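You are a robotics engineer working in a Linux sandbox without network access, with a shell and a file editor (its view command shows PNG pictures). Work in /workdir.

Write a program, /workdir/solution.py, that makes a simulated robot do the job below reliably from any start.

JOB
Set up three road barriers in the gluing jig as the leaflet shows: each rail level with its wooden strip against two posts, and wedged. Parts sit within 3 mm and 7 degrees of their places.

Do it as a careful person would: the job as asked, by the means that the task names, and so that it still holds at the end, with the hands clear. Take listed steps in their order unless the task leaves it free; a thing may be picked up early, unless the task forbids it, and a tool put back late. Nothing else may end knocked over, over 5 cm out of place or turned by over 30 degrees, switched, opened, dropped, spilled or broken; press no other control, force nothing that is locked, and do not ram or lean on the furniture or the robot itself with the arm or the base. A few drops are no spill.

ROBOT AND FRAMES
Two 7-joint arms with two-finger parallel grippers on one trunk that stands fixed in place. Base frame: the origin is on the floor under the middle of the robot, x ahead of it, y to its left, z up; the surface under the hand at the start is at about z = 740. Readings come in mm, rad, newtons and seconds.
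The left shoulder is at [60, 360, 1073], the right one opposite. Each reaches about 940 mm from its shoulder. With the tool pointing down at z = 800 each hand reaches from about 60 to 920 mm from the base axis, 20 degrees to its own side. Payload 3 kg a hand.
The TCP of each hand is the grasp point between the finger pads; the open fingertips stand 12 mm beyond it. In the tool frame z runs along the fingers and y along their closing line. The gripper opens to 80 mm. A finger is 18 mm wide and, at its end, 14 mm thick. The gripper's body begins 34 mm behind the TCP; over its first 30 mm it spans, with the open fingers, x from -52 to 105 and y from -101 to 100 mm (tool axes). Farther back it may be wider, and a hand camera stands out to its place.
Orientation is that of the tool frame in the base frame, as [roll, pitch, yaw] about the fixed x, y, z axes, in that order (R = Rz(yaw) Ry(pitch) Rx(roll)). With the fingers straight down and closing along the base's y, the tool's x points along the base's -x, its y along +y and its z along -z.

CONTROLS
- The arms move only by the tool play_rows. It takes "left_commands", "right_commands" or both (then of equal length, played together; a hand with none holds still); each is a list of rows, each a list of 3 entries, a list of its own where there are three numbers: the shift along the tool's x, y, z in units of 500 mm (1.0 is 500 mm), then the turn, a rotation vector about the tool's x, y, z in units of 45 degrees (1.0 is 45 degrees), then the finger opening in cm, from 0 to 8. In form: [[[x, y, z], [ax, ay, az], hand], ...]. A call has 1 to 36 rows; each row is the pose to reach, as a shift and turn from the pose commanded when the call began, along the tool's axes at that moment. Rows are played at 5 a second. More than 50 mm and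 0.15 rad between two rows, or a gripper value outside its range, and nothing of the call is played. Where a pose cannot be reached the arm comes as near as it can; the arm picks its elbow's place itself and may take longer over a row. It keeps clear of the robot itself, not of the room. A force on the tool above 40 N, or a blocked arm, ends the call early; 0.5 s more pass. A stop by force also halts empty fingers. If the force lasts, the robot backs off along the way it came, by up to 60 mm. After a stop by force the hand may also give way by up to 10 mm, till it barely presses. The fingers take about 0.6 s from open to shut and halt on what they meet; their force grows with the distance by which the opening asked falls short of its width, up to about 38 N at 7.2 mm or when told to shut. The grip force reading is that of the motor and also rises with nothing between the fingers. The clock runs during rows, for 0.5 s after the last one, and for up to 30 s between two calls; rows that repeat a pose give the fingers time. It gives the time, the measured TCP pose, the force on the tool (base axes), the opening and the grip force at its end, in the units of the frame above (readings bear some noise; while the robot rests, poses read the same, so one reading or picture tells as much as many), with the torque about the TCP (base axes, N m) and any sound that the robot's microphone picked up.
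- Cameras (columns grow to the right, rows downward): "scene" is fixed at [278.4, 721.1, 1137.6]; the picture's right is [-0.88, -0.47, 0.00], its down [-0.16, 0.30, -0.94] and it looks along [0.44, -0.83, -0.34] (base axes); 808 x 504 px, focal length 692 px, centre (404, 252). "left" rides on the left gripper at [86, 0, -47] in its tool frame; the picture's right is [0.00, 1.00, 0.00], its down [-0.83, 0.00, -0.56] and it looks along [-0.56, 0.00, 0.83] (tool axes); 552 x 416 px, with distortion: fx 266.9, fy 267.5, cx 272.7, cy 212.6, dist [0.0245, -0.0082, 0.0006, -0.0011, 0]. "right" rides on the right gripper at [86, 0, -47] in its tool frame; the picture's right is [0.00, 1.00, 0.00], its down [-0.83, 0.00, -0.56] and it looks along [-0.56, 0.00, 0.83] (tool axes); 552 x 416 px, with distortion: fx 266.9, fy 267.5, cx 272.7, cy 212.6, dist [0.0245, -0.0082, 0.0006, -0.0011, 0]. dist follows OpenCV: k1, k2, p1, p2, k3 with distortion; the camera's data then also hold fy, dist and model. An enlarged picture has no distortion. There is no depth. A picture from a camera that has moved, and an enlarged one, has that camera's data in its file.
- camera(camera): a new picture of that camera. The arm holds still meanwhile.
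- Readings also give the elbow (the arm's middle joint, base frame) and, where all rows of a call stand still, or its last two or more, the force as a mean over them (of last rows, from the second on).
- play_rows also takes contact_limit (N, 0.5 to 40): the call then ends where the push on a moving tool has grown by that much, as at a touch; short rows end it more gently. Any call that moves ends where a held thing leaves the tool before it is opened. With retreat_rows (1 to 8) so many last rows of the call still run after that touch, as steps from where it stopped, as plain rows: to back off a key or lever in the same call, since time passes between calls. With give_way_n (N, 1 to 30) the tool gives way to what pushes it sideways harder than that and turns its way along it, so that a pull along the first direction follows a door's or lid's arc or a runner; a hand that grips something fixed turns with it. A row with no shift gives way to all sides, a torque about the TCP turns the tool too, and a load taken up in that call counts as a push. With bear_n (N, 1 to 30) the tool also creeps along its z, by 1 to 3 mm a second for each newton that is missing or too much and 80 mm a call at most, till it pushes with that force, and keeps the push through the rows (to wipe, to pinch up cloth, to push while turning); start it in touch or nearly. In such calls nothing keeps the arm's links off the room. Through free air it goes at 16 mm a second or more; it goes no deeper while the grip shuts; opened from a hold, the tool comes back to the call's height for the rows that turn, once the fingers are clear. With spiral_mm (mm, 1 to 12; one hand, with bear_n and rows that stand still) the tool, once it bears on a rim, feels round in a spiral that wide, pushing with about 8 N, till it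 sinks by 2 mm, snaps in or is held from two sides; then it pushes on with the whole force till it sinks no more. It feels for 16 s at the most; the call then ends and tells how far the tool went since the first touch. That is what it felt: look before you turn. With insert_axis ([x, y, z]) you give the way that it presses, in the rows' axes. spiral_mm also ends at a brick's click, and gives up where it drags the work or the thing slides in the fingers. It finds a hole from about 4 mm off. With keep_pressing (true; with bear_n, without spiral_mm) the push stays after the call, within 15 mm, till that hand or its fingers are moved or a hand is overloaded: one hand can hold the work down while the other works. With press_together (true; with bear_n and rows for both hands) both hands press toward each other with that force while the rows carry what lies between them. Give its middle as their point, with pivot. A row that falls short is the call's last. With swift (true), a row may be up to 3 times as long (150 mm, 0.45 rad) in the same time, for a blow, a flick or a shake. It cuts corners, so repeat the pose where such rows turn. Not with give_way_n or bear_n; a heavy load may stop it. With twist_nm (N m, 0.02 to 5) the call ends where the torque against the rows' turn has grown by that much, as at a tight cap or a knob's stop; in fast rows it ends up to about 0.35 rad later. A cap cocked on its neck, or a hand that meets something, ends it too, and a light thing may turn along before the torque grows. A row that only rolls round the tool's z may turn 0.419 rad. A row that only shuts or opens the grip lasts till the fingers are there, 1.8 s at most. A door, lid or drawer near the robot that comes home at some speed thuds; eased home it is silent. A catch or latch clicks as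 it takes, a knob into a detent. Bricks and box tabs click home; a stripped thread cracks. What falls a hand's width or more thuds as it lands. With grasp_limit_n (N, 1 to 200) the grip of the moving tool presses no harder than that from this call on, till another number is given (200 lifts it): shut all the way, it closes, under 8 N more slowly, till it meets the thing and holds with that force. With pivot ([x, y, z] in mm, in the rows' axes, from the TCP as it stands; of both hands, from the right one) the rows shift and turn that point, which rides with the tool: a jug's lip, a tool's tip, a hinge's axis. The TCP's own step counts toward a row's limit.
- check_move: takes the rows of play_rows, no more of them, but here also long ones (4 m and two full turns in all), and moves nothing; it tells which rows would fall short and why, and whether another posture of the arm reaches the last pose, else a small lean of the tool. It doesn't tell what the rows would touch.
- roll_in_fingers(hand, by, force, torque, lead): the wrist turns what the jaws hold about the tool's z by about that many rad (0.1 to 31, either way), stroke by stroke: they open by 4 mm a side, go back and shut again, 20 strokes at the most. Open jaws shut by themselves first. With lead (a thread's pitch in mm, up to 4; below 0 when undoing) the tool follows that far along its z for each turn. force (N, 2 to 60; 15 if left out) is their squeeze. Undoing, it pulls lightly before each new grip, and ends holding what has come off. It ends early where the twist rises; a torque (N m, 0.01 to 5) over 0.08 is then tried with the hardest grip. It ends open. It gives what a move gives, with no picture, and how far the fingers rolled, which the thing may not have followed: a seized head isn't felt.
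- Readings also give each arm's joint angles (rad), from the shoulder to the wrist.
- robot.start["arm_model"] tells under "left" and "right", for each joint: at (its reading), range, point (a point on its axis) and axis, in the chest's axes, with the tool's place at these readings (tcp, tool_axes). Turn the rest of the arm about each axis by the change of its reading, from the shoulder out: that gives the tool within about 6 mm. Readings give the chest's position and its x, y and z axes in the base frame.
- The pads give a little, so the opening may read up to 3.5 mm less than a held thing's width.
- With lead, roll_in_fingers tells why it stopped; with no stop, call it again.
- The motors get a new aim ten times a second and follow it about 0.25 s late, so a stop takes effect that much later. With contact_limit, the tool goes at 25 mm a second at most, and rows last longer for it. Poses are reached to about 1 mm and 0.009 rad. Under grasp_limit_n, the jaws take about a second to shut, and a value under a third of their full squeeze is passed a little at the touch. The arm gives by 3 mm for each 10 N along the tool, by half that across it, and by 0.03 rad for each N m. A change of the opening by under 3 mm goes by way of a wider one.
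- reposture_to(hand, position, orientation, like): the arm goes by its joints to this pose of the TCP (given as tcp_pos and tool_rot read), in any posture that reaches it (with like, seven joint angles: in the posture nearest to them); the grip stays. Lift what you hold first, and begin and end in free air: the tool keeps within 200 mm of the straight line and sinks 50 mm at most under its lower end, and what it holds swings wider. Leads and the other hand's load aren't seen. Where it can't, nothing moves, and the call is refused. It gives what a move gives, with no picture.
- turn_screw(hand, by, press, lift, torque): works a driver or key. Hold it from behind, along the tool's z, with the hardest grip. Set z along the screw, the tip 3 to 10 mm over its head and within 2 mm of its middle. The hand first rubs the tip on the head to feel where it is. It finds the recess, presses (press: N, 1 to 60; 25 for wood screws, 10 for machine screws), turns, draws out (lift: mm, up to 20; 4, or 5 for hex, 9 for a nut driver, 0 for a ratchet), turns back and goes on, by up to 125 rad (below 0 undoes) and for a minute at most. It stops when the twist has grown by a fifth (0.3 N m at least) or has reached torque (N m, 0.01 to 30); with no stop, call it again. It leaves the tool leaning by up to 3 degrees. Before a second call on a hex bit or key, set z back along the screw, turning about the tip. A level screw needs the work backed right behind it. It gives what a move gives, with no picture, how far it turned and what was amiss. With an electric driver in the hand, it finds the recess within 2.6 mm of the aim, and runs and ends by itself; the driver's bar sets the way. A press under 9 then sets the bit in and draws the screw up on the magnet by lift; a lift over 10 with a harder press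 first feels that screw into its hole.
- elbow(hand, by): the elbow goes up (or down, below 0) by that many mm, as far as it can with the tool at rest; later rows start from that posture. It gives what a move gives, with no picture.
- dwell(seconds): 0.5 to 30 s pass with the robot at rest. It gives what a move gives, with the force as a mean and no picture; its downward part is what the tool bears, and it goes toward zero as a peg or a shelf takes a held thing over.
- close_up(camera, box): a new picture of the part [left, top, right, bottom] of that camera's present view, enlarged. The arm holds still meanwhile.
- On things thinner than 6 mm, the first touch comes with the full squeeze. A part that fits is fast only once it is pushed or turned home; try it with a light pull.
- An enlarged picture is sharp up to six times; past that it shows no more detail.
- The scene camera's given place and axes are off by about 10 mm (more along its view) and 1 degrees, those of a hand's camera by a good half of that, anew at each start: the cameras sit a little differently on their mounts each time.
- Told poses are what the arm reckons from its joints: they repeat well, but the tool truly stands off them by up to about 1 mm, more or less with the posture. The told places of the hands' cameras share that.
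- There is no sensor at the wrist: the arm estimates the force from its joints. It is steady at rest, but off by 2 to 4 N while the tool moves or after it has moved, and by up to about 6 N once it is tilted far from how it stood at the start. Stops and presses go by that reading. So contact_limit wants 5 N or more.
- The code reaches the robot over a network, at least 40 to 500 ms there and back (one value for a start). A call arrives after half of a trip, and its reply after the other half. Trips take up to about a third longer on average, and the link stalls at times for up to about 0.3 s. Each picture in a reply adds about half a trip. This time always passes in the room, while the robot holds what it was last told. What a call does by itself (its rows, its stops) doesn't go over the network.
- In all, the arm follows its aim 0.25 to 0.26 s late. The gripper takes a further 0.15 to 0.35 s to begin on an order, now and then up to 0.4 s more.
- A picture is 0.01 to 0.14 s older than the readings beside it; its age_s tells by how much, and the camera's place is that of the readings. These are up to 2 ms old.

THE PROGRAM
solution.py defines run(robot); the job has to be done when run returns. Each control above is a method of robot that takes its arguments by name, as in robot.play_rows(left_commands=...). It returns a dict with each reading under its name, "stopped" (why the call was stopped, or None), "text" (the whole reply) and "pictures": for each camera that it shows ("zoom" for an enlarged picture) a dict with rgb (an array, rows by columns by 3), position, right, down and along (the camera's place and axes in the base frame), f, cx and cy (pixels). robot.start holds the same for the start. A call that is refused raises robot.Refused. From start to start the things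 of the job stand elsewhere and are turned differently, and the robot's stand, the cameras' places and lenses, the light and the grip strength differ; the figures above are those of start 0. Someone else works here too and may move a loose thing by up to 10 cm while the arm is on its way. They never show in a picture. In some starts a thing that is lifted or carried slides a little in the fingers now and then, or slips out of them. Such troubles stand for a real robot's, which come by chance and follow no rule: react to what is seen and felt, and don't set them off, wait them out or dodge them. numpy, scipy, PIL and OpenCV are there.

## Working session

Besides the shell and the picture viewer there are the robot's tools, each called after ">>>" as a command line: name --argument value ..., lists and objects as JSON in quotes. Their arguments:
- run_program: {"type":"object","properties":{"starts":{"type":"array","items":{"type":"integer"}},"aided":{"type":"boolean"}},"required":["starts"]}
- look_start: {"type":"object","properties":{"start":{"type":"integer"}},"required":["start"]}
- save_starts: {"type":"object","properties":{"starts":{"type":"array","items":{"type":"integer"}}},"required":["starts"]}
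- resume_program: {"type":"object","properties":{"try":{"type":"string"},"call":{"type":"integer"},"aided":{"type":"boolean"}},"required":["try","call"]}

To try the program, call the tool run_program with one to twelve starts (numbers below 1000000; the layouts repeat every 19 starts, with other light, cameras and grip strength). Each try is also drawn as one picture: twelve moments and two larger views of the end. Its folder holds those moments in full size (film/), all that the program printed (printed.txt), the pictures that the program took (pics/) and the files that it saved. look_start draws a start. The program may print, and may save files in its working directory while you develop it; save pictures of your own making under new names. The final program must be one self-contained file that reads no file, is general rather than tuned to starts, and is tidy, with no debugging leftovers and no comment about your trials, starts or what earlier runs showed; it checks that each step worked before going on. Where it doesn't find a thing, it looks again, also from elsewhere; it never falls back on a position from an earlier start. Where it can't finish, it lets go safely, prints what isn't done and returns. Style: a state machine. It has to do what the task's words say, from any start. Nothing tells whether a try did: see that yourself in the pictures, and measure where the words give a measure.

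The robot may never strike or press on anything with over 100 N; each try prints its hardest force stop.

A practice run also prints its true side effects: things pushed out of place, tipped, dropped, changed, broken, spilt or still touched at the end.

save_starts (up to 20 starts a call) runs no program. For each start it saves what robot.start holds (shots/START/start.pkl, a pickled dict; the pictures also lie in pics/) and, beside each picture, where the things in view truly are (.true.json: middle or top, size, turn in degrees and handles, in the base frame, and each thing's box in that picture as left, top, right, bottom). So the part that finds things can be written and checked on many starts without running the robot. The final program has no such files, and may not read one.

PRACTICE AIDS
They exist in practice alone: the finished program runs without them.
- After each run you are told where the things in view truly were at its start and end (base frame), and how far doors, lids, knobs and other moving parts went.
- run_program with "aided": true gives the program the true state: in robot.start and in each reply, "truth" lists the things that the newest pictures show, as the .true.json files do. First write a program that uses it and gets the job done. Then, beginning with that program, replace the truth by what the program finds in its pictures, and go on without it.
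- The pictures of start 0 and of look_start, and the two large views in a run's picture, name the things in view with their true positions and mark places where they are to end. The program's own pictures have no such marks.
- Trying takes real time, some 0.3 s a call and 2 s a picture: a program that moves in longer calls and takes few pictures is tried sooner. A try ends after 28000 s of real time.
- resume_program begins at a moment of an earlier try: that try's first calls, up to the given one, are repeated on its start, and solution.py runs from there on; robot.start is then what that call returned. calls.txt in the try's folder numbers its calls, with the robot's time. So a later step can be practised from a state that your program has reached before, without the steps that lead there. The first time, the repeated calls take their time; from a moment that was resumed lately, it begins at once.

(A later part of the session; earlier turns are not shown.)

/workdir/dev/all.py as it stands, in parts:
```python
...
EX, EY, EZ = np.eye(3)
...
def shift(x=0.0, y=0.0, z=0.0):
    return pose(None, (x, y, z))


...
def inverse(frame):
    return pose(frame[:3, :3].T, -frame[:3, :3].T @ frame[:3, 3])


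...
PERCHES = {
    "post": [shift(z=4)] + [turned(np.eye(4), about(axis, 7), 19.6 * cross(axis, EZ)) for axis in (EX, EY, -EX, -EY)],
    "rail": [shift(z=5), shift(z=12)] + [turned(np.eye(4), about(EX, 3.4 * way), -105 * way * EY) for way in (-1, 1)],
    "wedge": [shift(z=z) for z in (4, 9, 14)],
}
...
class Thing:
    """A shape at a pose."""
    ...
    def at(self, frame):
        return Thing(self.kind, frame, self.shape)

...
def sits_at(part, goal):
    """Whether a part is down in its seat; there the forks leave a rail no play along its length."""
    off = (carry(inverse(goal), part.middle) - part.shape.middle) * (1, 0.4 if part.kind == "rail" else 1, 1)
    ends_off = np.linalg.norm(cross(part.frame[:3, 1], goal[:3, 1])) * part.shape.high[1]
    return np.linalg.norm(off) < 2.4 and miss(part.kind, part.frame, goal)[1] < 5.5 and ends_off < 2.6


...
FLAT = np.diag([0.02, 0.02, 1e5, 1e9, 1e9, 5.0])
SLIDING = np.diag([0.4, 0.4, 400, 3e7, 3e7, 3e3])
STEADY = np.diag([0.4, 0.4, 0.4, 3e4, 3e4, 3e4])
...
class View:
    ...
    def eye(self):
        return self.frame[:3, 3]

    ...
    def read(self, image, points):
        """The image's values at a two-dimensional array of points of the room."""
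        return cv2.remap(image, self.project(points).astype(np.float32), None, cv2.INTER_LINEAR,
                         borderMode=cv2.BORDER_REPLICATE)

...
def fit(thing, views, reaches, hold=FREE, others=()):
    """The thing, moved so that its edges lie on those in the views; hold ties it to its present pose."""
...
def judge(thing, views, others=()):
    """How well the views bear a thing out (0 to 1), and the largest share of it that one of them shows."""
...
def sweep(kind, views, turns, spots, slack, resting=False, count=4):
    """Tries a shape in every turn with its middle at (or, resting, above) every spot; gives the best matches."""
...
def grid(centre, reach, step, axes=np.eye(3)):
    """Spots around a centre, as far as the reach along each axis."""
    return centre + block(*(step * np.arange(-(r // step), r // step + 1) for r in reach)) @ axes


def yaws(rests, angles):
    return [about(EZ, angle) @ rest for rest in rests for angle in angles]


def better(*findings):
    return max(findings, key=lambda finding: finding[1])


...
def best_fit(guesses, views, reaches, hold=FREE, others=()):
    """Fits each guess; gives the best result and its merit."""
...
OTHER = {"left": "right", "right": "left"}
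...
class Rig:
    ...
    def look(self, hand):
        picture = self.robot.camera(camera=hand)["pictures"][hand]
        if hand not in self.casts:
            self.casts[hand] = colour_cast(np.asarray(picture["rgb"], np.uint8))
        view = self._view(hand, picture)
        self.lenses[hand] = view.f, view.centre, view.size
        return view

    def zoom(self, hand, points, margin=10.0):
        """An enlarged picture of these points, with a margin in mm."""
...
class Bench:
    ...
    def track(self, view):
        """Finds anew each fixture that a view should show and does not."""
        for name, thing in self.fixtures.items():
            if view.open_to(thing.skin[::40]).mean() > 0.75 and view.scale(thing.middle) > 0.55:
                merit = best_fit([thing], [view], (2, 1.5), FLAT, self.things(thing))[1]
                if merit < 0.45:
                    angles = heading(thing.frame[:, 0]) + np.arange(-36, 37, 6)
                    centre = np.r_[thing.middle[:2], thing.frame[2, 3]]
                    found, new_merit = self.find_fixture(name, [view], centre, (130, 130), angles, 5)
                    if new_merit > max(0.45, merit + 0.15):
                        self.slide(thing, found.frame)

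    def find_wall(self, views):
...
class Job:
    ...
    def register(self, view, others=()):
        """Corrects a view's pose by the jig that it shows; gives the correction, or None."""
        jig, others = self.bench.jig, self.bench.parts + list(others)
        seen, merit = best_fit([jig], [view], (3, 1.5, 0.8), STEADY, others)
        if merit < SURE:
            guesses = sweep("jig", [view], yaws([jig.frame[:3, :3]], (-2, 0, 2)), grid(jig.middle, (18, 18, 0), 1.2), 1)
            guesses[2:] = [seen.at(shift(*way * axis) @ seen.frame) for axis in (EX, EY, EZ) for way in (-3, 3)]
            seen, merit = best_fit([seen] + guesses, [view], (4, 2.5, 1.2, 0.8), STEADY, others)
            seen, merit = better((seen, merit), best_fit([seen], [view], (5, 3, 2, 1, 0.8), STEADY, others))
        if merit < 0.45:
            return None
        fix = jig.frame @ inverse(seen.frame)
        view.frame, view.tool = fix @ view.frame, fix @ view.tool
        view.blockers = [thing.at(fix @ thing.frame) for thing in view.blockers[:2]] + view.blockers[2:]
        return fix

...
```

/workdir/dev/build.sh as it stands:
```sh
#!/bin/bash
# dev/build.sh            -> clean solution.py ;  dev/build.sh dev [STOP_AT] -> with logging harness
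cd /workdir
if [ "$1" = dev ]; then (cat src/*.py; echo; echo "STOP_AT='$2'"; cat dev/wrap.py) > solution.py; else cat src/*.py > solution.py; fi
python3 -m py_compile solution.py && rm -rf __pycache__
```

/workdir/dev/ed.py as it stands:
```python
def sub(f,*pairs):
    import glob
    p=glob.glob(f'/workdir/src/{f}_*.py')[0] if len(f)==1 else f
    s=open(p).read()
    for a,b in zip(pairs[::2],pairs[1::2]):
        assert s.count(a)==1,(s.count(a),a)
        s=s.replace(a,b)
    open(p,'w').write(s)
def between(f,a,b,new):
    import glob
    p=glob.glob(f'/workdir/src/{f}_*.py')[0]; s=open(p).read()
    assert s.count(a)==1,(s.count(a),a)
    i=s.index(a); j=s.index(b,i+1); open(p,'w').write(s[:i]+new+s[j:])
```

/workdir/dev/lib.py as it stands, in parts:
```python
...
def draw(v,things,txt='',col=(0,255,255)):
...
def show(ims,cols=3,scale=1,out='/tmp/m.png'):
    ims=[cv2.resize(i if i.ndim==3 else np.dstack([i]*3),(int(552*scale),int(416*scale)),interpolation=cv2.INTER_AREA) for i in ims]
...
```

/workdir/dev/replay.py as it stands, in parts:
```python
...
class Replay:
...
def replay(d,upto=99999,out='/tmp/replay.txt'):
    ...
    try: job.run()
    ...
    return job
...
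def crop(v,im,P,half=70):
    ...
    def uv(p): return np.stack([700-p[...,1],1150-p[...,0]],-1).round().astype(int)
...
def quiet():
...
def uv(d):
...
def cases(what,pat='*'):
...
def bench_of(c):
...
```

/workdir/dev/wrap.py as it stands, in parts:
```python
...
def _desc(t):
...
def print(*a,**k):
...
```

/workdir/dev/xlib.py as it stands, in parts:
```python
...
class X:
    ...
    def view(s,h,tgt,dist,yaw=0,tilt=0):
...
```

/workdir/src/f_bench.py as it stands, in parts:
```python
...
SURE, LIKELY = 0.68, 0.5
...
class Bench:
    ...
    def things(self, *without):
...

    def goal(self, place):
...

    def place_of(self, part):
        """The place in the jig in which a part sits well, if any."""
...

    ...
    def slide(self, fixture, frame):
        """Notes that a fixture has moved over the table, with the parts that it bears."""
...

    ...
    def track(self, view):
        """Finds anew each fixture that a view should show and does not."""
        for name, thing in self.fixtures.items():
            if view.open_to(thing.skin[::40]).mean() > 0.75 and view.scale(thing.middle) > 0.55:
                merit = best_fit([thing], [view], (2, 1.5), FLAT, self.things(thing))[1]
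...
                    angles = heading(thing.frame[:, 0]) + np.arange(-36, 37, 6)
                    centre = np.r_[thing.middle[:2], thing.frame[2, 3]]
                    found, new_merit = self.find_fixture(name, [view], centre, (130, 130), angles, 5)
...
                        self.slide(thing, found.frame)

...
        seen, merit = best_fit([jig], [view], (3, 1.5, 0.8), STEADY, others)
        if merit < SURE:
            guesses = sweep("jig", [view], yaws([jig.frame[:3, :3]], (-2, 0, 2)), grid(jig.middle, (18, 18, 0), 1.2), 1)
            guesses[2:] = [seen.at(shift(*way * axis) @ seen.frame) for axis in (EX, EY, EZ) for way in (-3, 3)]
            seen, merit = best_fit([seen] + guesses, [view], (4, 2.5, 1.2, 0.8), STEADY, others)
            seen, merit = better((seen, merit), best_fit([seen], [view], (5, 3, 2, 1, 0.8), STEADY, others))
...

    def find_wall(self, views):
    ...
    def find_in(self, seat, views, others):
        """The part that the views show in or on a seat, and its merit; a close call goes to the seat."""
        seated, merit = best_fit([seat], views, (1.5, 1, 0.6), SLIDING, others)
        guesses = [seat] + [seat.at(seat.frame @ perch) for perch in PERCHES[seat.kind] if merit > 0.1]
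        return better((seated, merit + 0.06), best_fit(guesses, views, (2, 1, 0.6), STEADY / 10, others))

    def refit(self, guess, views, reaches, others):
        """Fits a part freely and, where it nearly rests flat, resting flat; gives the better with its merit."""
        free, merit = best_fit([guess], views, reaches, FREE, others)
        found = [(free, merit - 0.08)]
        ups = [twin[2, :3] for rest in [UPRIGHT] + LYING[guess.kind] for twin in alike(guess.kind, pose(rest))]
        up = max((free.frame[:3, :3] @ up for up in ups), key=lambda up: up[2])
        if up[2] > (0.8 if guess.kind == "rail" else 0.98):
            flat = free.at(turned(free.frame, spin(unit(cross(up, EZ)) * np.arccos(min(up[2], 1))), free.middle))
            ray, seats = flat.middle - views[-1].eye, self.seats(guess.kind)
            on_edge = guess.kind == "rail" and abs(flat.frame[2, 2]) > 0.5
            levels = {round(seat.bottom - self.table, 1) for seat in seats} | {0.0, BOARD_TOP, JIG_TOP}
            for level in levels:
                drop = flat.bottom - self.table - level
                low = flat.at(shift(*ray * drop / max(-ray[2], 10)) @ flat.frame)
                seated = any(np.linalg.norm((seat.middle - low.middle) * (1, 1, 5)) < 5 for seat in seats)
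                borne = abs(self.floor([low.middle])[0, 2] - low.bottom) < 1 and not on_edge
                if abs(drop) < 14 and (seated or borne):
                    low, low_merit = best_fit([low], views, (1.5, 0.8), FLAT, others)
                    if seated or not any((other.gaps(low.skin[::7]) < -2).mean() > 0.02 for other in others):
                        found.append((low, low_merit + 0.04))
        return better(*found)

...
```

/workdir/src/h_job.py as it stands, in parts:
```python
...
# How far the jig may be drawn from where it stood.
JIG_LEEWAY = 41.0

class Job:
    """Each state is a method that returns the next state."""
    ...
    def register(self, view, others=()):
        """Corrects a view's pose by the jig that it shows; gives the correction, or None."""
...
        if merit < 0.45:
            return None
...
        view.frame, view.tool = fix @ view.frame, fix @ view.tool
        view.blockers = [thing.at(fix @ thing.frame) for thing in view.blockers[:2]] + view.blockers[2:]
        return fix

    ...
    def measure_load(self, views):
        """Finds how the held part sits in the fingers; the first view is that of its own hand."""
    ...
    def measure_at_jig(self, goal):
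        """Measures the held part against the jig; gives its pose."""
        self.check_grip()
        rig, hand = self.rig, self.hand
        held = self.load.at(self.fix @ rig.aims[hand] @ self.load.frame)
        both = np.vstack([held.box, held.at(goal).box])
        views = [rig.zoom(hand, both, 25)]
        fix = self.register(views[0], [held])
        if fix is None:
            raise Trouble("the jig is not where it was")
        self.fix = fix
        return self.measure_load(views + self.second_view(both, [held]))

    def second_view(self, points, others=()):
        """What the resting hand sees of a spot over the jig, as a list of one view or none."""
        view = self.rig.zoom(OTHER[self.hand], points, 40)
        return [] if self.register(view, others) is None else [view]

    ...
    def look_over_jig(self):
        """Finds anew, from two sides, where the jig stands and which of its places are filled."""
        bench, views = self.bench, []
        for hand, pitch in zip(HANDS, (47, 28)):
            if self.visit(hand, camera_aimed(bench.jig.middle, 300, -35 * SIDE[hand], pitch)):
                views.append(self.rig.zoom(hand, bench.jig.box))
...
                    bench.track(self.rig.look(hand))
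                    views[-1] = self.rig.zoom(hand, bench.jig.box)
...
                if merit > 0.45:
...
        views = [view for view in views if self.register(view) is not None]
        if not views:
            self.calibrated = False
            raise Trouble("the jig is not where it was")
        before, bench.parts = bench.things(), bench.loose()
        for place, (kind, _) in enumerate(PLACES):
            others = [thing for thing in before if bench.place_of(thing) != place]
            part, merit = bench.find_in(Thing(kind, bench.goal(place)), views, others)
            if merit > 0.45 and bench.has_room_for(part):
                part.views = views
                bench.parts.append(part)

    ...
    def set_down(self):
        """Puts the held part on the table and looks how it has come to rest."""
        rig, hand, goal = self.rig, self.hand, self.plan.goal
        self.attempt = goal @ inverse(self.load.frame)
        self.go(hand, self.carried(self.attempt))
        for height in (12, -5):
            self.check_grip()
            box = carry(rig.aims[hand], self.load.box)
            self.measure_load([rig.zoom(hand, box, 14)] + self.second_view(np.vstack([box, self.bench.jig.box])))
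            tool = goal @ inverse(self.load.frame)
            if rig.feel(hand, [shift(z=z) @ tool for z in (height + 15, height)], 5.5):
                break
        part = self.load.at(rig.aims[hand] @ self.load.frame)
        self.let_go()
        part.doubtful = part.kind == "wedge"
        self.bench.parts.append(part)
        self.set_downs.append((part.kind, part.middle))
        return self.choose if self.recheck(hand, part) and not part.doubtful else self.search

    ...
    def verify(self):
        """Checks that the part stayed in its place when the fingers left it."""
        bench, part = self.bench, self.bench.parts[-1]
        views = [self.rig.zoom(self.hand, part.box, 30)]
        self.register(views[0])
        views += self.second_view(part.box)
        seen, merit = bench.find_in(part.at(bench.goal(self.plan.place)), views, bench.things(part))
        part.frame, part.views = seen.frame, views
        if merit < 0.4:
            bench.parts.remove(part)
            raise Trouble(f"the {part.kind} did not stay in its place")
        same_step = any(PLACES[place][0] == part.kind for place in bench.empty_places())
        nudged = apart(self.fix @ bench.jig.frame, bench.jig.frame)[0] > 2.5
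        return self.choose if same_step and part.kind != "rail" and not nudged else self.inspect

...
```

```bash
cd /workdir; ls -la --time-style=full-iso src | awk '{print $6,$7,$9}' | cut -c1-60; python3 - <<'EOF'
exec(open('/workdir/dev/ed.py').read())
sub('f','''                if merit < 0.45:
                    angles = heading''','''                if merit < 0.53:
                    angles = heading''',
'''                    if new_merit > max(0.45, merit + 0.15):
                        self.slide(thing, found.frame)
''','''                    if new_merit > max(0.45, merit + 0.1):
                        self.slide(thing, found.frame)

    def match_jig(self, view, others=()):
        """The jig as a close view shows it near its known place, and its merit."""
        jig, others = self.jig, self.parts + list(others)
        seen, merit = best_fit([jig], [view], (3, 1.5, 0.8), STEADY, others)
        if merit < SURE:
            guesses = sweep("jig", [view], yaws([jig.frame[:3, :3]], (-2, 0, 2)), grid(jig.middle, (18, 18, 0), 1.2), 1)
            guesses[2:] = [seen.at(shift(*way * axis) @ seen.frame) for axis in (EX, EY, EZ) for way in (-3, 3)]
            seen, merit = best_fit([seen] + guesses, [view], (4, 2.5, 1.2, 0.8), STEADY, others)
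            seen, merit = better((seen, merit), best_fit([seen], [view], (5, 3, 2, 1, 0.8), STEADY, others))
        return seen, merit
''')
between('h','''        jig, others = self.bench.jig, self.bench.parts + list(others)''','''        view.frame, view.tool = fix''',
'''        seen, merit = self.bench.match_jig(view, others)
        if merit < 0.45:
            return None
        fix = self.bench.jig.frame @ inverse(seen.frame)
''')
between('h','''                views.append(self.rig.zoom(hand, bench.jig.box))''','''        views = [view for view in views if self.register''',
'''                views.append(self.rig.zoom(hand, bench.jig.box))
                seen, merit = bench.match_jig(views[-1])
                if merit < 0.6:
                    bench.track(self.rig.look(hand))
                    views[-1] = self.rig.zoom(hand, bench.jig.box)
                    seen, merit = bench.match_jig(views[-1])
                if merit > 0.45:
                    bench.slide(bench.jig, seen.frame)
        bench.slide(bench.jig, fit(bench.jig, views, (2, 1, 0.8), FLAT, bench.parts).frame)
''')
EOF
grep -n -B22 -A25 "find_in 0.71" runs/021_start11/log.txt | cut -c1-160
```

```text
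  
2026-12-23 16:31:10.881561589 .
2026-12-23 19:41:46.487780094 ..
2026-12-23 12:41:59.656911206 a_geom.py
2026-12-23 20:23:05.328790355 b_models.py
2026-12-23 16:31:10.881561589 c_vision.py
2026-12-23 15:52:30.580098907 d_arms.py
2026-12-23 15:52:30.580848611 e_rig.py
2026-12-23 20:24:10.479820712 f_bench.py
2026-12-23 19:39:26.140125622 g_plan.py
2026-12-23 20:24:10.475665846 h_job.py
314-430  487 SET_IN
315-433  491      register 0.76 jig [752.4 -20.6 767.2] tilt 0.0 yaw -0.2 | true d 4.5 tilt 0 yaw 0.0 moved 0.7 0.1
316-434  492      register 0.72 jig [751.8 -21.6 767.4] tilt 0.1 yaw -0.2 | true d 4.6 tilt 0 yaw 0.0 moved 1.3 0.1
317-434  492    load 2 0.93 rail [811.4 -20.3 900.2] tilt 0.3 yaw -0.2 | true d 1.5 tilt 1 yaw 0.0
318-435  495    feel right False short [ 1.4 -0.  -0.4] F [-1.7  0.1  0.7] w 6.5
319-436  496      register 0.88 jig [752.1 -20.7 767. ] tilt 0.0 yaw -0.2 | true d 4.3 tilt 0 yaw 0.0 moved 0.5 0.0
320-437  496      register 0.78 jig [751.8 -21.7 767.3] tilt 0.1 yaw -0.2 | true d 4.5 tilt 0 yaw 0.0 moved 1.4 0.1
321-437  497    load 2 0.94 rail [812.6 -20.8 805.6] tilt 0.2 yaw -0.3 | true d 2.1 tilt 1 yaw 0.0
322-438  498    feel right False short [ 0.8 -0.2  0.3] F [-1.7  1.2  4.3] w 6.5
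323-439  499      register 0.88 jig [752.4 -20.7 767.1] tilt 0.1 yaw -0.2 | true d 4.3 tilt 0 yaw 0.0 moved 0.6 0.1
324-440  500      register 0.77 jig [751.9 -21.6 767.4] tilt 0.1 yaw -0.2 | true d 4.5 tilt 0 yaw 0.0 moved 1.3 0.1
325-440  500    load 2 0.88 rail [813.2 -21.3 785. ] tilt 0.2 yaw -0.4 | true d 1.5 tilt 0 yaw 0.0
326-442  502    feel right False short [ 0.5 -0.  -0.2] F [-3.   3.1  0.5] w 14.4
327-444  503 VERIFY
328-445  504      register 0.82 jig [752.1 -20.7 767.1] tilt 0.0 yaw -0.2 | true d 4.4 tilt 0 yaw 0.0 moved 0.6 0.1
329-446  504      register 0.78 jig [751.9 -21.7 767.3] tilt 0.1 yaw -0.2 | true d 4.5 tilt 0 yaw 0.0 moved 1.3 0.1
330-446  505 INSPECT
331-452  510    untwist left q [ 0.4 -0.  -0.3  2.1 -0.   1.  -0.4] off 0.6 0.3
332-454  512      look_over_jig 0.75 jig [752.7 -21.4 765.9] tilt 0.0 yaw -0.2 | true d 3.0 tilt 0 yaw 0.0 moved 1.1 0.0
333-461  518      look_over_jig 0.74 jig [751.8 -20.4 766.9] tilt 0.0 yaw -0.2 | true d 4.3 tilt 0 yaw 0.0 moved 0.6 0.1
334-461  518      register 0.75 jig [752.7 -21.4 765.9] tilt 0.0 yaw -0.2 | true d 3.0 tilt 0 yaw 0.0 moved 1.1 0.0
335-461  518      register 0.74 jig [751.8 -20.4 766.9] tilt 0.0 yaw -0.2 | true d 4.3 tilt 0 yaw 0.0 moved 0.6 0.1
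336:461  519    find_in 0.71 post [827.2  48.9 778. ] tilt 6.9 yaw -0.3 | true d 2.8 tilt 0 yaw 180.0
337-461  521 CHOOSE
338-461  522 FETCH right rail [813.  -21.5 785. ] tilt 0.0 yaw -0.0 | true d 1.5 tilt 0 yaw 0.0 cost 50 grip [  0. -46.   5.] w7 open 21 lean 10 place None goal
339-463  525      update 0.61 rail [813.  -21.2 785. ] tilt 0.0 yaw -0.3 | true d 1.7 tilt 0 yaw 0.0 moved 0.3 0.3
340-463  525    recheck True 0.82 rail [813.  -21.2 785. ] tilt 0.0 yaw -0.3 | true d 1.7 tilt 0 yaw 0.0
341-465  528    feel right False short [ 0.4  0.4 -0.1] F [-1.4  0.3 -1.3] w 20.9
342-467  531    shut right -> 6.5 F [ 0.3  1.2 -0.5] grip 8.8
343-468  532    feel right False short [ 0.1  0.1 -0.3] F [-1.8  0.1 -1.7] w 6.5
344-469  533 SET_DOWN
345-473  538      register 0.66 jig [751.4 -21.7 767.5] tilt 0.1 yaw -0.2 | true d 4.8 tilt 0 yaw 0.0 moved 1.5 0.1
346-473  539      register 0.68 jig [751.3 -21.9 767.7] tilt 0.2 yaw -0.2 | true d 5.0 tilt 0 yaw 0.0 moved 0.3 0.1
347-473  539      register 0.68 jig [751.3 -22.  767.7] tilt 0.3 yaw -0.3 | true d 5.0 tilt 0 yaw 0.0 moved 0.1 0.1
348-473  540    load 2 0.84 rail [529.6  20.4 900.9] tilt 0.4 yaw -30.2 | true d 1.7 tilt 0 yaw -30.0
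349-474  545    feel right False short [ 0.9  0.6 -0.3] F [-1.8  0.2 -0.9] w 6.5
350-476  547      register 0.69 jig [751.4 -21.8 767.5] tilt 0.1 yaw -0.2 | true d 4.8 tilt 0 yaw 0.0 moved 1.6 0.1
351-476  547    load 2 0.86 rail [530.3  20.2 763.6] tilt 0.1 yaw -30.3 | true d 2.1 tilt 0 yaw -30.0
352-477  548    feel right stopped in row 3 (right hand): the force on the tool changed short [ 1.5 -0.6  4.7] F [-0.2  0.4  1. ] w 6.5
353-479  550    feel right False short [ 0.8 -0.3 -0. ] F [-0.2  2.9 -0.6] w 14.4
354-482  552      update 0.81 rail [530.5  19.7 751. ] tilt 0.0 yaw -30.2 | true d 1.4 tilt 0 yaw -30.0 moved 0.6 0.0
355-482  552    recheck True 0.81 rail [530.2  19.2 752.5] tilt 0.8 yaw -30.1 | true d 2.6 tilt 0 yaw -30.0
356-482  552 CHOOSE
357-482  552 FETCH left post [827.2  48.9 778. ] tilt 6.9 yaw -0.3 | true d 2.8 tilt 0 yaw 180.0 cost 26 grip [ 0.  2. 33.] w22 open 36 lean 31 place 1 goal [82
358-486  556    untwist left q [ 0.3 -0.  -0.2  2.1 -0.   1.  -0.4] off 0.3 0.2
359-488  559      update 0.71 post [826.2  47.9 778. ] tilt 6.9 yaw -0.5 | true d 3.4 tilt 0 yaw 180.0 moved 1.4 0.2
360-488  559    recheck True 0.87 post [828.2  47.9 776.9] tilt 0.0 yaw -0.5 | true d 1.2 tilt 0 yaw 180.0
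361-488  559 CHOOSE
```

```bash
cd /workdir; cat > /tmp/t.py <<'EOF'
exec(open('/workdir/dev/replay.py').read())
quiet()
C=[c for c in cases('look_over_jig','021_start11') if 450<c['n']<463]
b=bench_of(C[-1]); job=Job.__new__(Job); job.bench=b
V=[uv(c['views'][0]) for c in C]
for v in V: job.register(v)
ims=[]
for place in (0,1):
    seat=Thing('post',b.goal(place)); others=[t for t in b.things() if b.place_of(t)!=place]
    s,m=best_fit([seat],V,(1.5,1,.6),SLIDING,others); print(place,'seat',m,_desc(s),[judge(s,[v],others) for v in V])
    for g in [seat]+[seat.at(seat.frame@p) for p in PERCHES['post']]:
        t,mm=best_fit([g],V,(2,1,.6),STEADY/10,others); print('   ',round(mm,2),_desc(t),np.round([judge(t,[v],others) for v in V],2).ravel())
    t,mm=b.find_in(seat,V,others)
    if place==1:
        for v in V: ims+= [crop(v,v.rgb,seat.middle,50),crop(v,draw(v,[s]),seat.middle,50),crop(v,draw(v,[t]),seat.middle,50)]
show(ims,3,.8)
EOF
rm -f /tmp/m.png; OMP_NUM_THREADS=1 python3 /tmp/t.py
```

```text
0 seat 0.6460363370719234 post [828.1 -91.2 776.9] tilt 0.0 yaw -0.2 | true d 1.5 tilt 0 yaw 0.0 [(np.float64(0.5033320747633099), np.float64(0.5478260869565217)), (np.float64(0.7511710814474147), np.float64(0.7435897435897436))]
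    0.66 post [827.6 -91.1 777.6] tilt 0.1 yaw -0.2 | true d 2.3 tilt 0 yaw 0.0 [0.54 0.55 0.75 0.74]
    0.62 post [827.7 -91.1 780.5] tilt 0.2 yaw -0.2 | true d 4.8 tilt 0 yaw 0.0 [0.5  0.65 0.71 0.8 ]
    0.47 post [828.6 -93.2 777.6] tilt 6.9 yaw -0.2 | true d 2.0 tilt 0 yaw 0.0 [0.45 0.58 0.49 0.75]
    0.56 post [828.9 -91.1 779.3] tilt 6.9 yaw -0.3 | true d 3.4 tilt 0 yaw 0.0 [0.42 0.65 0.67 0.8 ]
    0.46 post [828.9 -88.7 777.3] tilt 7.0 yaw -0.1 | true d 3.6 tilt 0 yaw 0.0 [0.37 0.53 0.52 0.75]
    0.59 post [826.7 -91.1 778.3] tilt 6.8 yaw -0.2 | true d 3.4 tilt 0 yaw 0.0 [0.46 0.55 0.69 0.75]
1 seat 0.6276863902229594 post [828.4  49.  776.9] tilt 0.0 yaw -0.3 | true d 1.4 tilt 0 yaw 180.0 [(np.float64(0.5933256178104893), np.float64(0.5617021276595745)), (np.float64(0.6557598723642115), np.float64(0.6875))]
    0.69 post [828.   48.9 777.6] tilt 0.3 yaw -0.3 | true d 2.1 tilt 0 yaw 180.0 [0.65 0.56 0.72 0.68]
    0.54 post [827.8  48.8 781. ] tilt 0.1 yaw -0.3 | true d 5.3 tilt 0 yaw 180.0 [0.54 0.61 0.54 0.78]
    0.46 post [829.2  46.4 777.3] tilt 7.1 yaw -0.3 | true d 2.1 tilt 0 yaw 180.0 [0.39 0.55 0.52 0.65]
    0.47 post [829.7  48.4 778.9] tilt 6.9 yaw -0.3 | true d 3.0 tilt 0 yaw 180.0 [0.53 0.61 0.42 0.76]
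    0.45 post [828.8  50.7 778.1] tilt 6.8 yaw -0.3 | true d 3.4 tilt 0 yaw 180.0 [0.34 0.54 0.54 0.75]
    0.71 post [827.3  49.  778. ] tilt 6.9 yaw -0.3 | true d 2.8 tilt 0 yaw 180.0 [0.72 0.48 0.69 0.7 ]
```

View /tmp/m.png

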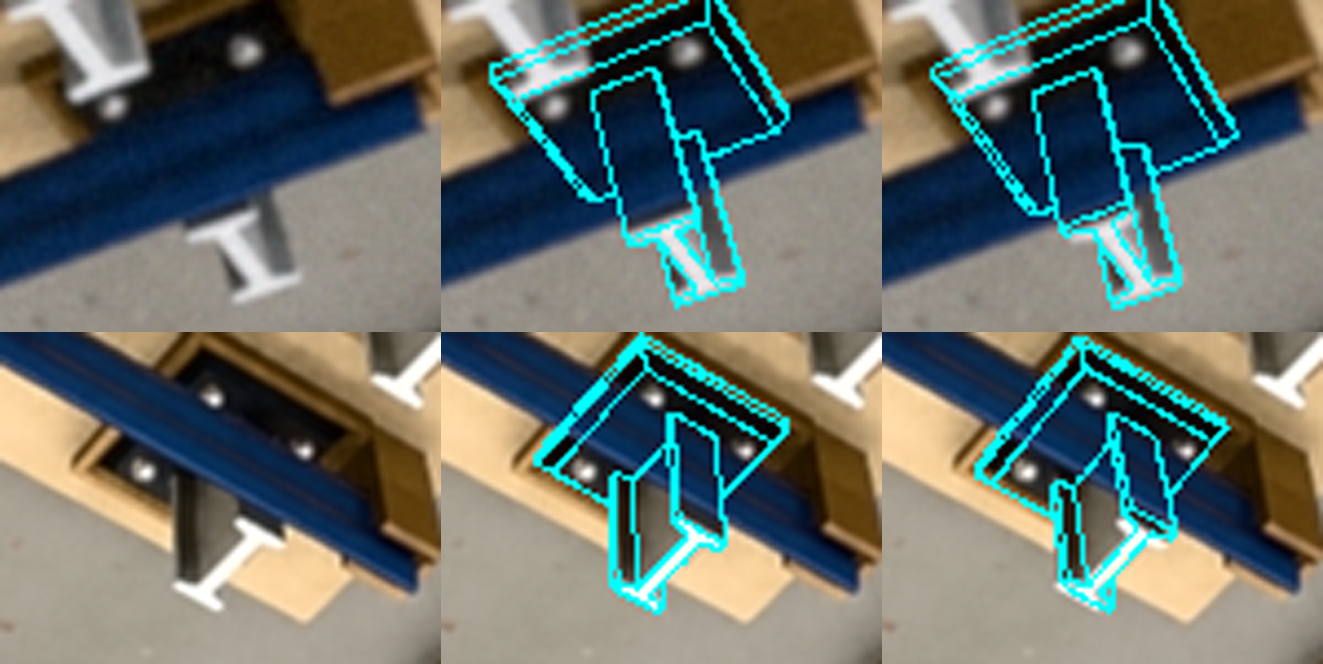

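```bash
cd /workdir; python3 - <<'EOF'
exec(open('/workdir/dev/ed.py').read())
between('f','''        seated, merit = best_fit([seat], views, (1.5, 1, 0.6), SLIDING, others)''','''    def refit(''',
'''        found = [best_fit([seat], views, (1.5, 1, 0.6), SLIDING, others)]
        for perch in [np.eye(4)] + (PERCHES[seat.kind] if found[0][1] > 0.1 else []):
            found.append(best_fit([seat.at(seat.frame @ perch)], views, (2, 1, 0.6), STEADY / 10, others))
        return better(*((part, merit + 0.06 * sits_at(part, seat.frame)) for part, merit in found))

''')
sub('h','''            others = [thing for thing in before if bench.place_of(thing) != place]
            part, merit = bench.find_in(Thing(kind, bench.goal(place)), views, others)
''','''            seat, others = Thing(kind, bench.goal(place)), [old for old in before if bench.place_of(old) != place]
            part, merit = bench.find_in(seat, views, others)
            if merit > 0.45 and not sits_at(part, seat.frame):
                part, merit = bench.find_in(seat, views + self.jig_view(views[-1].hand, part.box), others)
''',
'''    def second_view(self, points, others=()):
        """What the resting hand sees of a spot over the jig, as a list of one view or none."""
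        view = self.rig.zoom(OTHER[self.hand], points, 40)
''','''    def jig_view(self, hand, points, others=()):
        """What a hand sees of a spot over the jig, as a list of one view or none."""
        view = self.rig.zoom(hand, points, 40)
''',
'views + self.second_view(both, [held]))','views + self.jig_view(OTHER[hand], both, [held]))',
'''            self.measure_load([rig.zoom(hand, box, 14)] + self.second_view(np.vstack([box, self.bench.jig.box])))
''','''            views = [rig.zoom(hand, box, 14)] + self.jig_view(OTHER[hand], np.vstack([box, self.bench.jig.box]))
            self.measure_load(views)
''',
'views += self.second_view(part.box)','views += self.jig_view(OTHER[self.hand], part.box)',
'JIG_LEEWAY = 41.0','JIG_LEEWAY = 44.0')
EOF
grep -n second_view src/*.py dev/*.py; awk 'length>120' src/*.py; cat src/g_plan.py
```

```text
dev/all.py:1809:        return self.measure_load(views + self.second_view(both, [held]))
dev/all.py:1811:    def second_view(self, points, others=()):
dev/all.py:2121:            self.measure_load([rig.zoom(hand, box, 14)] + self.second_view(np.vstack([box, self.bench.jig.box])))
dev/all.py:2173:        views += self.second_view(part.box)
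# ---------------------------------------------------------------- grips and plans

PAD_MIDDLE, FINGERTIP = 3.5, 12.2
HOVER = 65.0
# High enough to clear the bench even when the part has sagged in the fingers.
CARRY_HEIGHTS = {"post": 92.0, "rail": 150.0, "wedge": 98.0, "jig": 0.0}
# Out of the other hand's way, with the camera toward the jig.
PARKS = {"left": camera_station((310, 590, 1090), -55, 44), "right": camera_station((345, -460, 1070), 50, 44)}
BERTHS = {hand: Thing("berth", PARKS[hand], BERTH) for hand in HANDS}
# Here the upper arm stands upright, so that it can turn back without the elbow swinging out.
UNTWIST_AT = {hand: tool_pose((590, 300 * SIDE[hand], 1060), -30 * SIDE[hand]) for hand in HANDS}

# A leaning post rights itself; a wedge stands surest when let go toward its slanted face.
WAYS_TO_REST = {"post": [[UPRIGHT], leaning([15], range(0, 360, 90)), leaning([30], range(0, 360, 90)), LYING["post"]],
                "rail": [LYING["rail"], [UPRIGHT]],
                "wedge": [[about(EY, -0.7)], LYING["wedge"]]}

# frame: the tool in the part's frame; take: the same before the pads have squared the part up;
# firm: good enough to set the part into the jig.
Grip = namedtuple("Grip", "frame take width cost firm")
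# goal: the part's next pose; place: its place in the jig, or None on the table; taker: the other hand's grip.
Plan = namedtuple("Plan", "cost part hand grip opening goal place taker")


def grips(closing, approach, pad, tilts, width, cost, firm):
    """Grips with the pads' middle at a point of the part, tilted about the closing line."""
    found = []
    for angle, y in itertools.product(tilts, (closing, -closing)):
        z = about(closing, angle) @ approach
        frame = pose(np.array([cross(y, z), y, z]).T, np.array(pad) - PAD_MIDDLE * z)
        found.append(Grip(frame, frame, width, cost, firm))
    return found


def post_grips():
    tilts = [0] + [side * angle for angle in (10, 20, 30, 38, 47, 60, 75, 90, 105) for side in (-1, 1)]
    found = [grips(EX, -EZ, (0, 0, z), tilts, 22.5, cost, True) for z, cost in ((26, 1), (30, 0), (35, 4), (39, 12))]
    found += [grips(EY, -EZ, (x, 0, z), tilts, 11.3, 15, False) for x in (-10, 10) for z in (24, 32)]
    found += [grips(axis, -EZ, side * 6 * cross(axis, EZ) + 3 * EZ, range(-180, 180, 15), 39.0, 20, False)
              for axis in (EX, EY) for side in (-1, 1)]
    found += [grips(EZ, approach, 18.6 * EZ - 4 * approach, (-20, 0, 20), 37.2, 25, False)
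              for approach in (EX, EY, -EX, -EY)]
    return sum(found, [])


def wedge_grips():
    across = about(EY, -3) @ EX
    found = [grips(EY, -EZ, (-7, 0, z), range(-30, 31, 10), 24.0, cost, True)
             for z, cost in ((45, 0), (49, 1), (53, 8))]
    for z, cost in ((46, 2), (36, 2), (24, 6), (10, 10)):
        middle = np.array([-4.2 - z / 19, 0, z])
        found += [grips(EY, -EZ, middle + x * EX, range(-180, 180, 10), 24.0, cost + 0.7 * abs(x), False)
                  for x in (0, -5.5, 5.5)]
        found += [grips(across, cross(EY, across), middle + y * EY, range(-180, 180, 15), 9.0 + z / 9.5,
                        cost + 12 + abs(y) / 2, False) for y in (0, -11, 11)]
    for side in (-1, 1):
        found.append(grips(EY, -side * across, (10.8 * side - 6.5, 0, 44), (-10, 0, 10), 24.0, 25, False))
        found += [grips(EZ, -side * axis, side * off * axis + (-4.5, 0, 26), (-15, 0, 15), 52.0, 25, False)
                  for axis, off in ((EX, 6), (EX, 9), (EY, 8))]
    return sum(found, [])


def rail_grips():
    """Across the thickness to set it in; by the fingertips across the width to lift it where it lies flat."""
    found = [grips(EX, -up * EZ, (0, side * y, up * z), range(-30, 31, 10), 6.6, cost, True)
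             for y in (0, 22, 34, 45) for side in {y > 0 and -1 or 1, 1} for up in (-1, 1)
             for z, cost in ((1.5, 0), (6.5, 8))]
    for y, side, roll, (depth, cost) in itertools.product((-98, -75, -55, -38, -20, 20, 38, 55, 75, 98), (-1, 1),
                                                          range(-12, 13, 6), ((1.5, 10), (4.0, 4), (7.0, 0))):
        closing, approach = about(EY, roll) @ EZ, side * about(EY, roll) @ EX
        pad = (-1.3, y, 0) + (depth + PAD_MIDDLE - FINGERTIP) * approach
        found.append(grips(closing, approach, pad, [0], 21.0, cost + abs(roll) / 3 + abs(y) / 8, False))
    # The camera should see the rail's nearer end.
    return [grip._replace(cost=grip.cost + 12 * (grip.frame[1, 3] * grip.frame[1, 0] < 25)) for grip in sum(found, [])]


def jig_grips():
    """Across the sides of a wedge's socket."""
    return sum((grips(EY, -EZ, (x + WEDGE_X - 7.4, 0, JIG_TOP + 13), range(-20, 21, 10), 33.8, abs(x - 25) / 5, True)
                for x in ROWS), [])


GRIPS = {"post": post_grips(), "rail": rail_grips(), "wedge": wedge_grips(), "jig": jig_grips()}


def backed(tool, distance=HOVER):
    return tool @ shift(z=-distance)


def meeting_pose(hand, lean, height):
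    """Where a hand holds a rail out for the other one."""
    return tool_pose((470, 35 * SIDE[hand], height), -90 * SIDE[hand], (0, lean, 0))


class Space:
    """Everything that one hand must keep clear of, as points."""

    def __init__(self, bench, chain, extra, without=()):
        points = np.vstack([thing.skin for thing in bench.things(*without) + extra])
        slack = np.r_[np.zeros(len(points)), np.full(len(bench.cloth), bench.cloth_give)]
        points = np.vstack([points, bench.cloth])
        order = np.argsort(points[:, 2])
        self.points, self.slack = points[order], slack[order]
        self.heights, self.table, self.wall, self.chain = self.points[:, 2].copy(), bench.table, bench.wall, chain
        self.tree = cKDTree(np.vstack([self.points[::7], [(0, 0, 0)]]))

    def gap(self, thing):
        """The room around a thing, up to 20 mm."""
        corners = carry(thing.frame, thing.shape.corners)
        low, high = corners.min(0) - 20, corners.max(0) + 20
        first = np.searchsorted(self.heights, low[2])
        x, y = self.points[first:, :2].T
        near = first + np.flatnonzero((x > low[0]) & (x < high[0]) & (y > low[1]) & (y < high[1]))
        gap = min(20.0, corners[:, 2].min() - self.table, low[1] - self.wall)
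        return min(gap, (thing.gaps(self.points[near]) + self.slack[near]).min()) if len(near) else gap

    def finger_gap(self, tool, opening):
        return min(self.gap(Thing("finger", tool @ pose(about(EZ, turn)) @ shift(y=opening / 2), FINGER))
                   for turn in (0, 180))

    def body_gap(self, tool):
        return self.gap(Thing("gripper", tool, GRIPPER))

    def strain(self, tools):
        """For each tool pose, how awkward it is for the arm; infinite where it is out of reach."""
        tools = np.asarray(tools).reshape(-1, 4, 4)
        strain, down = np.full(len(tools), np.inf), tools[:, 2, 2] < -0.35
        if down.any():
            joints, reached = self.chain.solve(tools[down])
            forearm = self.chain.forearm(joints)
            reached &= forearm[..., 1].min(1) > self.wall + ELBOW_RADIUS + 10
            reached &= np.minimum(self.tree.query(forearm, distance_upper_bound=80)[0],
                                  forearm[..., 2] - self.table).min(1) > 70
            strain[down] = np.where(reached, 30 * np.maximum(0.95 - joints[:, 3], 0) + 0.6 * joints[:, 6] ** 2
                                    + 6 * np.arccos(np.clip(-tools[down, 2, 2], -1, 1)), np.inf)
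        return strain

    def crowding(self, tool, width, spares):
        """How tight it is around the gripper at a pose (infinite if it won't go), and the best opening."""
        body = self.body_gap(tool)
        options = [(np.inf, width)]
        for spare in spares if body > 1.5 else ():
            gap = self.finger_gap(tool, width + 2 * spare)
            if gap > 0.25:
                options.append((1.5 * max(10 - body, 0) + 4 * max(3 - gap, 0) + max(5 - spare, 0), width + 2 * spare))
                if gap > 3:
                    break
        return min(options)

    def route(self, start, goal, opening, load=None):
        """A list of poses from start to goal that is in reach and clear; load is a thing in the tool's frame."""
        def room(tool):
            gap = min(self.body_gap(tool), self.finger_gap(tool, opening))
            return min(gap, self.gap(load.at(tool @ load.frame))) if load else gap

        wanted, best = min(11.0, room(start) - 1, room(goal) - 1), (min(1.0, room(start) - 1), None)
        for rise, inward in ((None, 0), (0, 0), (60, 0), (60, 1), (150, 0), (150, 1), (-100, 1)):
            stops = [start, goal]
            if rise is not None:
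                height = np.clip(max(start[2, 3], goal[2, 3]) + rise, self.table + 100, self.table + 340)
                stops[1:1] = [shift(inward * (520 - end[0, 3]), 0, height - end[2, 3]) @ end for end in stops]
            path = [tool for leg in zip(stops, stops[1:]) for tool in self.chain.between(*leg, 28.0)]
            if np.isfinite(self.strain(path[min(2, len(path) - 1):])).all():
                gap = min(map(room, path))
                if gap >= wanted:
                    return path
                best = max(best, (gap, path), key=lambda pair: pair[0])
        if best[1] is None:
            raise Trouble("no clear way for the arm")
        return best[1]


class Planner:
    """Finds the ways in which one part can be taken and brought nearer to a place in the jig."""

    def __init__(self, rig, bench, part, without=(), extra=()):
        self.bench, self.part, self.grips = bench, part, GRIPS[part.kind]
        self.firm = [grip for grip in self.grips if grip.firm]
        self.spaces = {hand: Space(bench, rig.chains[hand], [BERTHS[OTHER[hand]], *extra], [part, *without])
                       for hand in HANDS}
        self.known = {}

    def holds(self, hand, frame, choices, taking):
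        """The grips with which a hand can take (or leave) the part at a pose: (cost, grip, opening), best first."""
        if not choices:
            return []
        space, tools = self.spaces[hand], frame @ np.array([grip.take if taking else grip.frame for grip in choices])
        lifted = shift(z=CARRY_HEIGHTS[self.part.kind]) @ tools
        strains = space.strain(np.concatenate([tools, backed(tools), lifted]))
        found = []
        for grip, tool, strain in zip(choices, tools, strains.reshape(3, -1).max(0)):
            if np.isfinite(strain):
                key = hand, taking, tool.tobytes()
                    self.known[key] = space.crowding(tool, grip.width, (7, 4, 2.2) if taking else (3.2, 1.8))
                crowding, opening = self.known[key]
                failed = sum(max(1 - sum(apart(tool, tried)) / 40, 0) for tried in self.bench.failures)
                if np.isfinite(crowding):
                    found.append((grip.cost / 2 + strain + crowding + 25 * failed, grip, opening))
        return sorted(found, key=lambda option: option[0])

    def transfers(self, hand, takes, goal, place, extra):
        """A plan for each way of taking the part with which the hand can also leave it at a goal."""
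        leaves = {id(grip): cost for cost, grip, _ in self.holds(hand, goal, [take[1] for take in takes], False)}
        return [Plan(extra + cost + leaves[id(grip)], self.part, hand, grip, opening, goal, place, None)
                for cost, grip, opening in takes if id(grip) in leaves]

    def seatings(self, place, lean=0):
        """The poses in which the part fills a place, leaning so many degrees over its near edge."""
        seat = max(alike(self.part.kind, self.bench.goal(place)), key=lambda twin: twin[0, 0])
        return alike(self.part.kind, turned(seat, about(seat[:3, 1], -lean), carry(seat, self.part.shape.low * EX)))

    def reaches(self, place):
        """Whether the arms have a fair choice of ways to hold the part in a place."""
        counts = (len(self.holds(hand, goal, self.firm, False)) for goal in self.seatings(place) for hand in HANDS)
        return any(total > len(self.firm) / 6 for total in itertools.accumulate(counts))

    def direct(self, place, frame=None):
        """One hand takes the part and sets it in; at the end of the arm's reach a post goes in near edge first."""
        frame, plans = self.part.frame if frame is None else frame, []
        for hand in HANDS:
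            takes = self.holds(hand, frame, self.firm, True)
            for lean in (0, 4, 7, 10) if self.part.kind == "post" else (0,):
                found = [plan for goal in self.seatings(place, lean)
                         for plan in self.transfers(hand, takes, goal, place, 3 * lean)]
                if found:
                    plans += found
                    break
        return cheapest(plans)

    def moved_to(self, goal, takes):
        """The best way to bring the part to a pose on the table with one of these grips; takes are by hand."""
        return cheapest(plan for hand in takes for plan in self.transfers(hand, takes[hand], goal, None, 35))

    def handed_over(self, place, frame=None):
        """One hand lifts a flat rail by its edges; the other takes it by its faces and sets it in."""
        if self.part.kind != "rail":
            return None
        frame, plans = self.part.frame if frame is None else frame, []
        for hand in HANDS:
            takes = self.holds(hand, frame, [grip for grip in self.grips if not grip.firm], True)
            for goal in self.seatings(place) if takes else ():
                for more, taker, _ in self.holds(OTHER[hand], goal, self.firm, False)[:12]:
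                    plans += itertools.islice(
                        (Plan(30 + cost + more, self.part, hand, grip, opening, goal, place, taker)
                         for cost, grip, opening in takes if self.meeting(hand, grip.frame, taker) is not None), 1)
        return cheapest(plans)

    def meeting(self, hand, hold, taker):
        """The pose in which a hand can offer the rail for the other hand's grip, or None."""
        between = inverse(hold) @ taker.frame
        if between[0, 3] > -68 or between[0, 0] > 0 or GRIPPER.gaps(carry(between, GRIPPER.skin)).min(1).min() < 4:
            return None
        for height, lean in itertools.product((160, 115), (45, -45)):
            tool = meeting_pose(hand, lean, self.bench.table + height)
            needs = ((hand, tool), (OTHER[hand], tool @ between), (OTHER[hand], tool @ between @ shift(60, 0, -45)))
            if all(np.isfinite(self.spaces[who].strain(frame)[0]) and self.spaces[who].body_gap(frame) > 12
                   for who, frame in needs):
                return tool
        return None

    def table_spots(self):
        """Bare spots of the table that both hands reach, the handiest first."""
        spots = self.bench.floor(grid(np.array([500.0, 20, 0]), (120, 240, 0), 30.0))
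        room = self.spaces["left"].tree.query(spots)[0]
        order = np.argsort(np.linalg.norm(spots[:, :2] - (520, 20), axis=1) + 4 * np.maximum(85 - room, 0))
        return [spots[k] for k in order if spots[k, 2] == self.bench.table and room[k] > 40]

    def table_poses(self, turns, spot):
        poses = []
        for turn in turns:
            thing = self.part.at(pose(turn, spot - turn @ self.part.shape.middle))
            thing = thing.at(shift(z=self.bench.table - thing.bottom) @ thing.frame)
            if self.spaces["left"].tree.query(thing.skin[::5])[0].min() > 22:
                poses.append(thing.frame)
        return poses

    def resting_turns(self):
        """Ways to leave the part on the table, the most useful first."""
        angles = (0, 180, 30, -30, 150, -150, 60, -60, 120, -120, 90, -90)
        return [yaws(turns, angles) for turns in WAYS_TO_REST[self.part.kind]]

    def onto_table(self, takes, rounds, useful=lambda frame: True):
        """The best way to put the part on a bare spot of the table with one of these grips."""
        for turns, spot in itertools.product(rounds, self.table_spots()[:22:7]):
            plans = [self.moved_to(goal, takes) for goal in self.table_poses(turns, spot)]
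            for plan in sorted(filter(None, plans), key=lambda plan: plan.cost)[:12]:
                if useful(plan.goal):
                    return plan
        return None

    def all_takes(self, frame, cants=(0,)):
        """For each hand, the ways to take the part at a pose with the closing line so many degrees askew."""
        choices = [grip._replace(take=grip.frame @ pose(about(EX, angle)))
                   for grip in self.grips for cant in cants for angle in {-cant, cant}]
        most = 10 if tilt(frame) < 25 else 200
        return {hand: self.holds(hand, frame, choices, True)[:most] for hand in HANDS}

    def relayed(self, place):
        """The part goes onto the table first, to be turned, stood up or taken again by the other hand."""
        def useful(frame):
            if self.part.kind == "rail" or tilt(frame) < 5:
                return self.direct(place, frame) or self.handed_over(place, frame)
            if tilt(frame) < 45:
                return tilt(frame) < tilt(self.part.frame) - 25
            return self.onto_table(self.all_takes(frame), self.resting_turns()[:-1])

        return self.onto_table(self.all_takes(self.part.frame), self.resting_turns(), useful)

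    def set_aside(self):
        """The part goes to a bare spot of the table, in whatever way it can."""
        rounds = self.resting_turns() + [yaws([self.part.frame[:3, :3]], range(0, 360, 30))]
        plans = (self.onto_table(self.all_takes(self.part.frame, [cant]), rounds) for cant in (0, 7, 14))
        return next(filter(None, plans), None)


def cheapest(plans):
    return min((plan for plan in plans if plan), key=lambda plan: plan.cost, default=None)
```

```bash
cd /workdir; rm -rf dev/src_v8; cp -r src dev/src_v8; dev/build.sh dev; df -h /workdir | tail -1
```

```text
/dev/vda        252G  9.0G   73G  12% /
```

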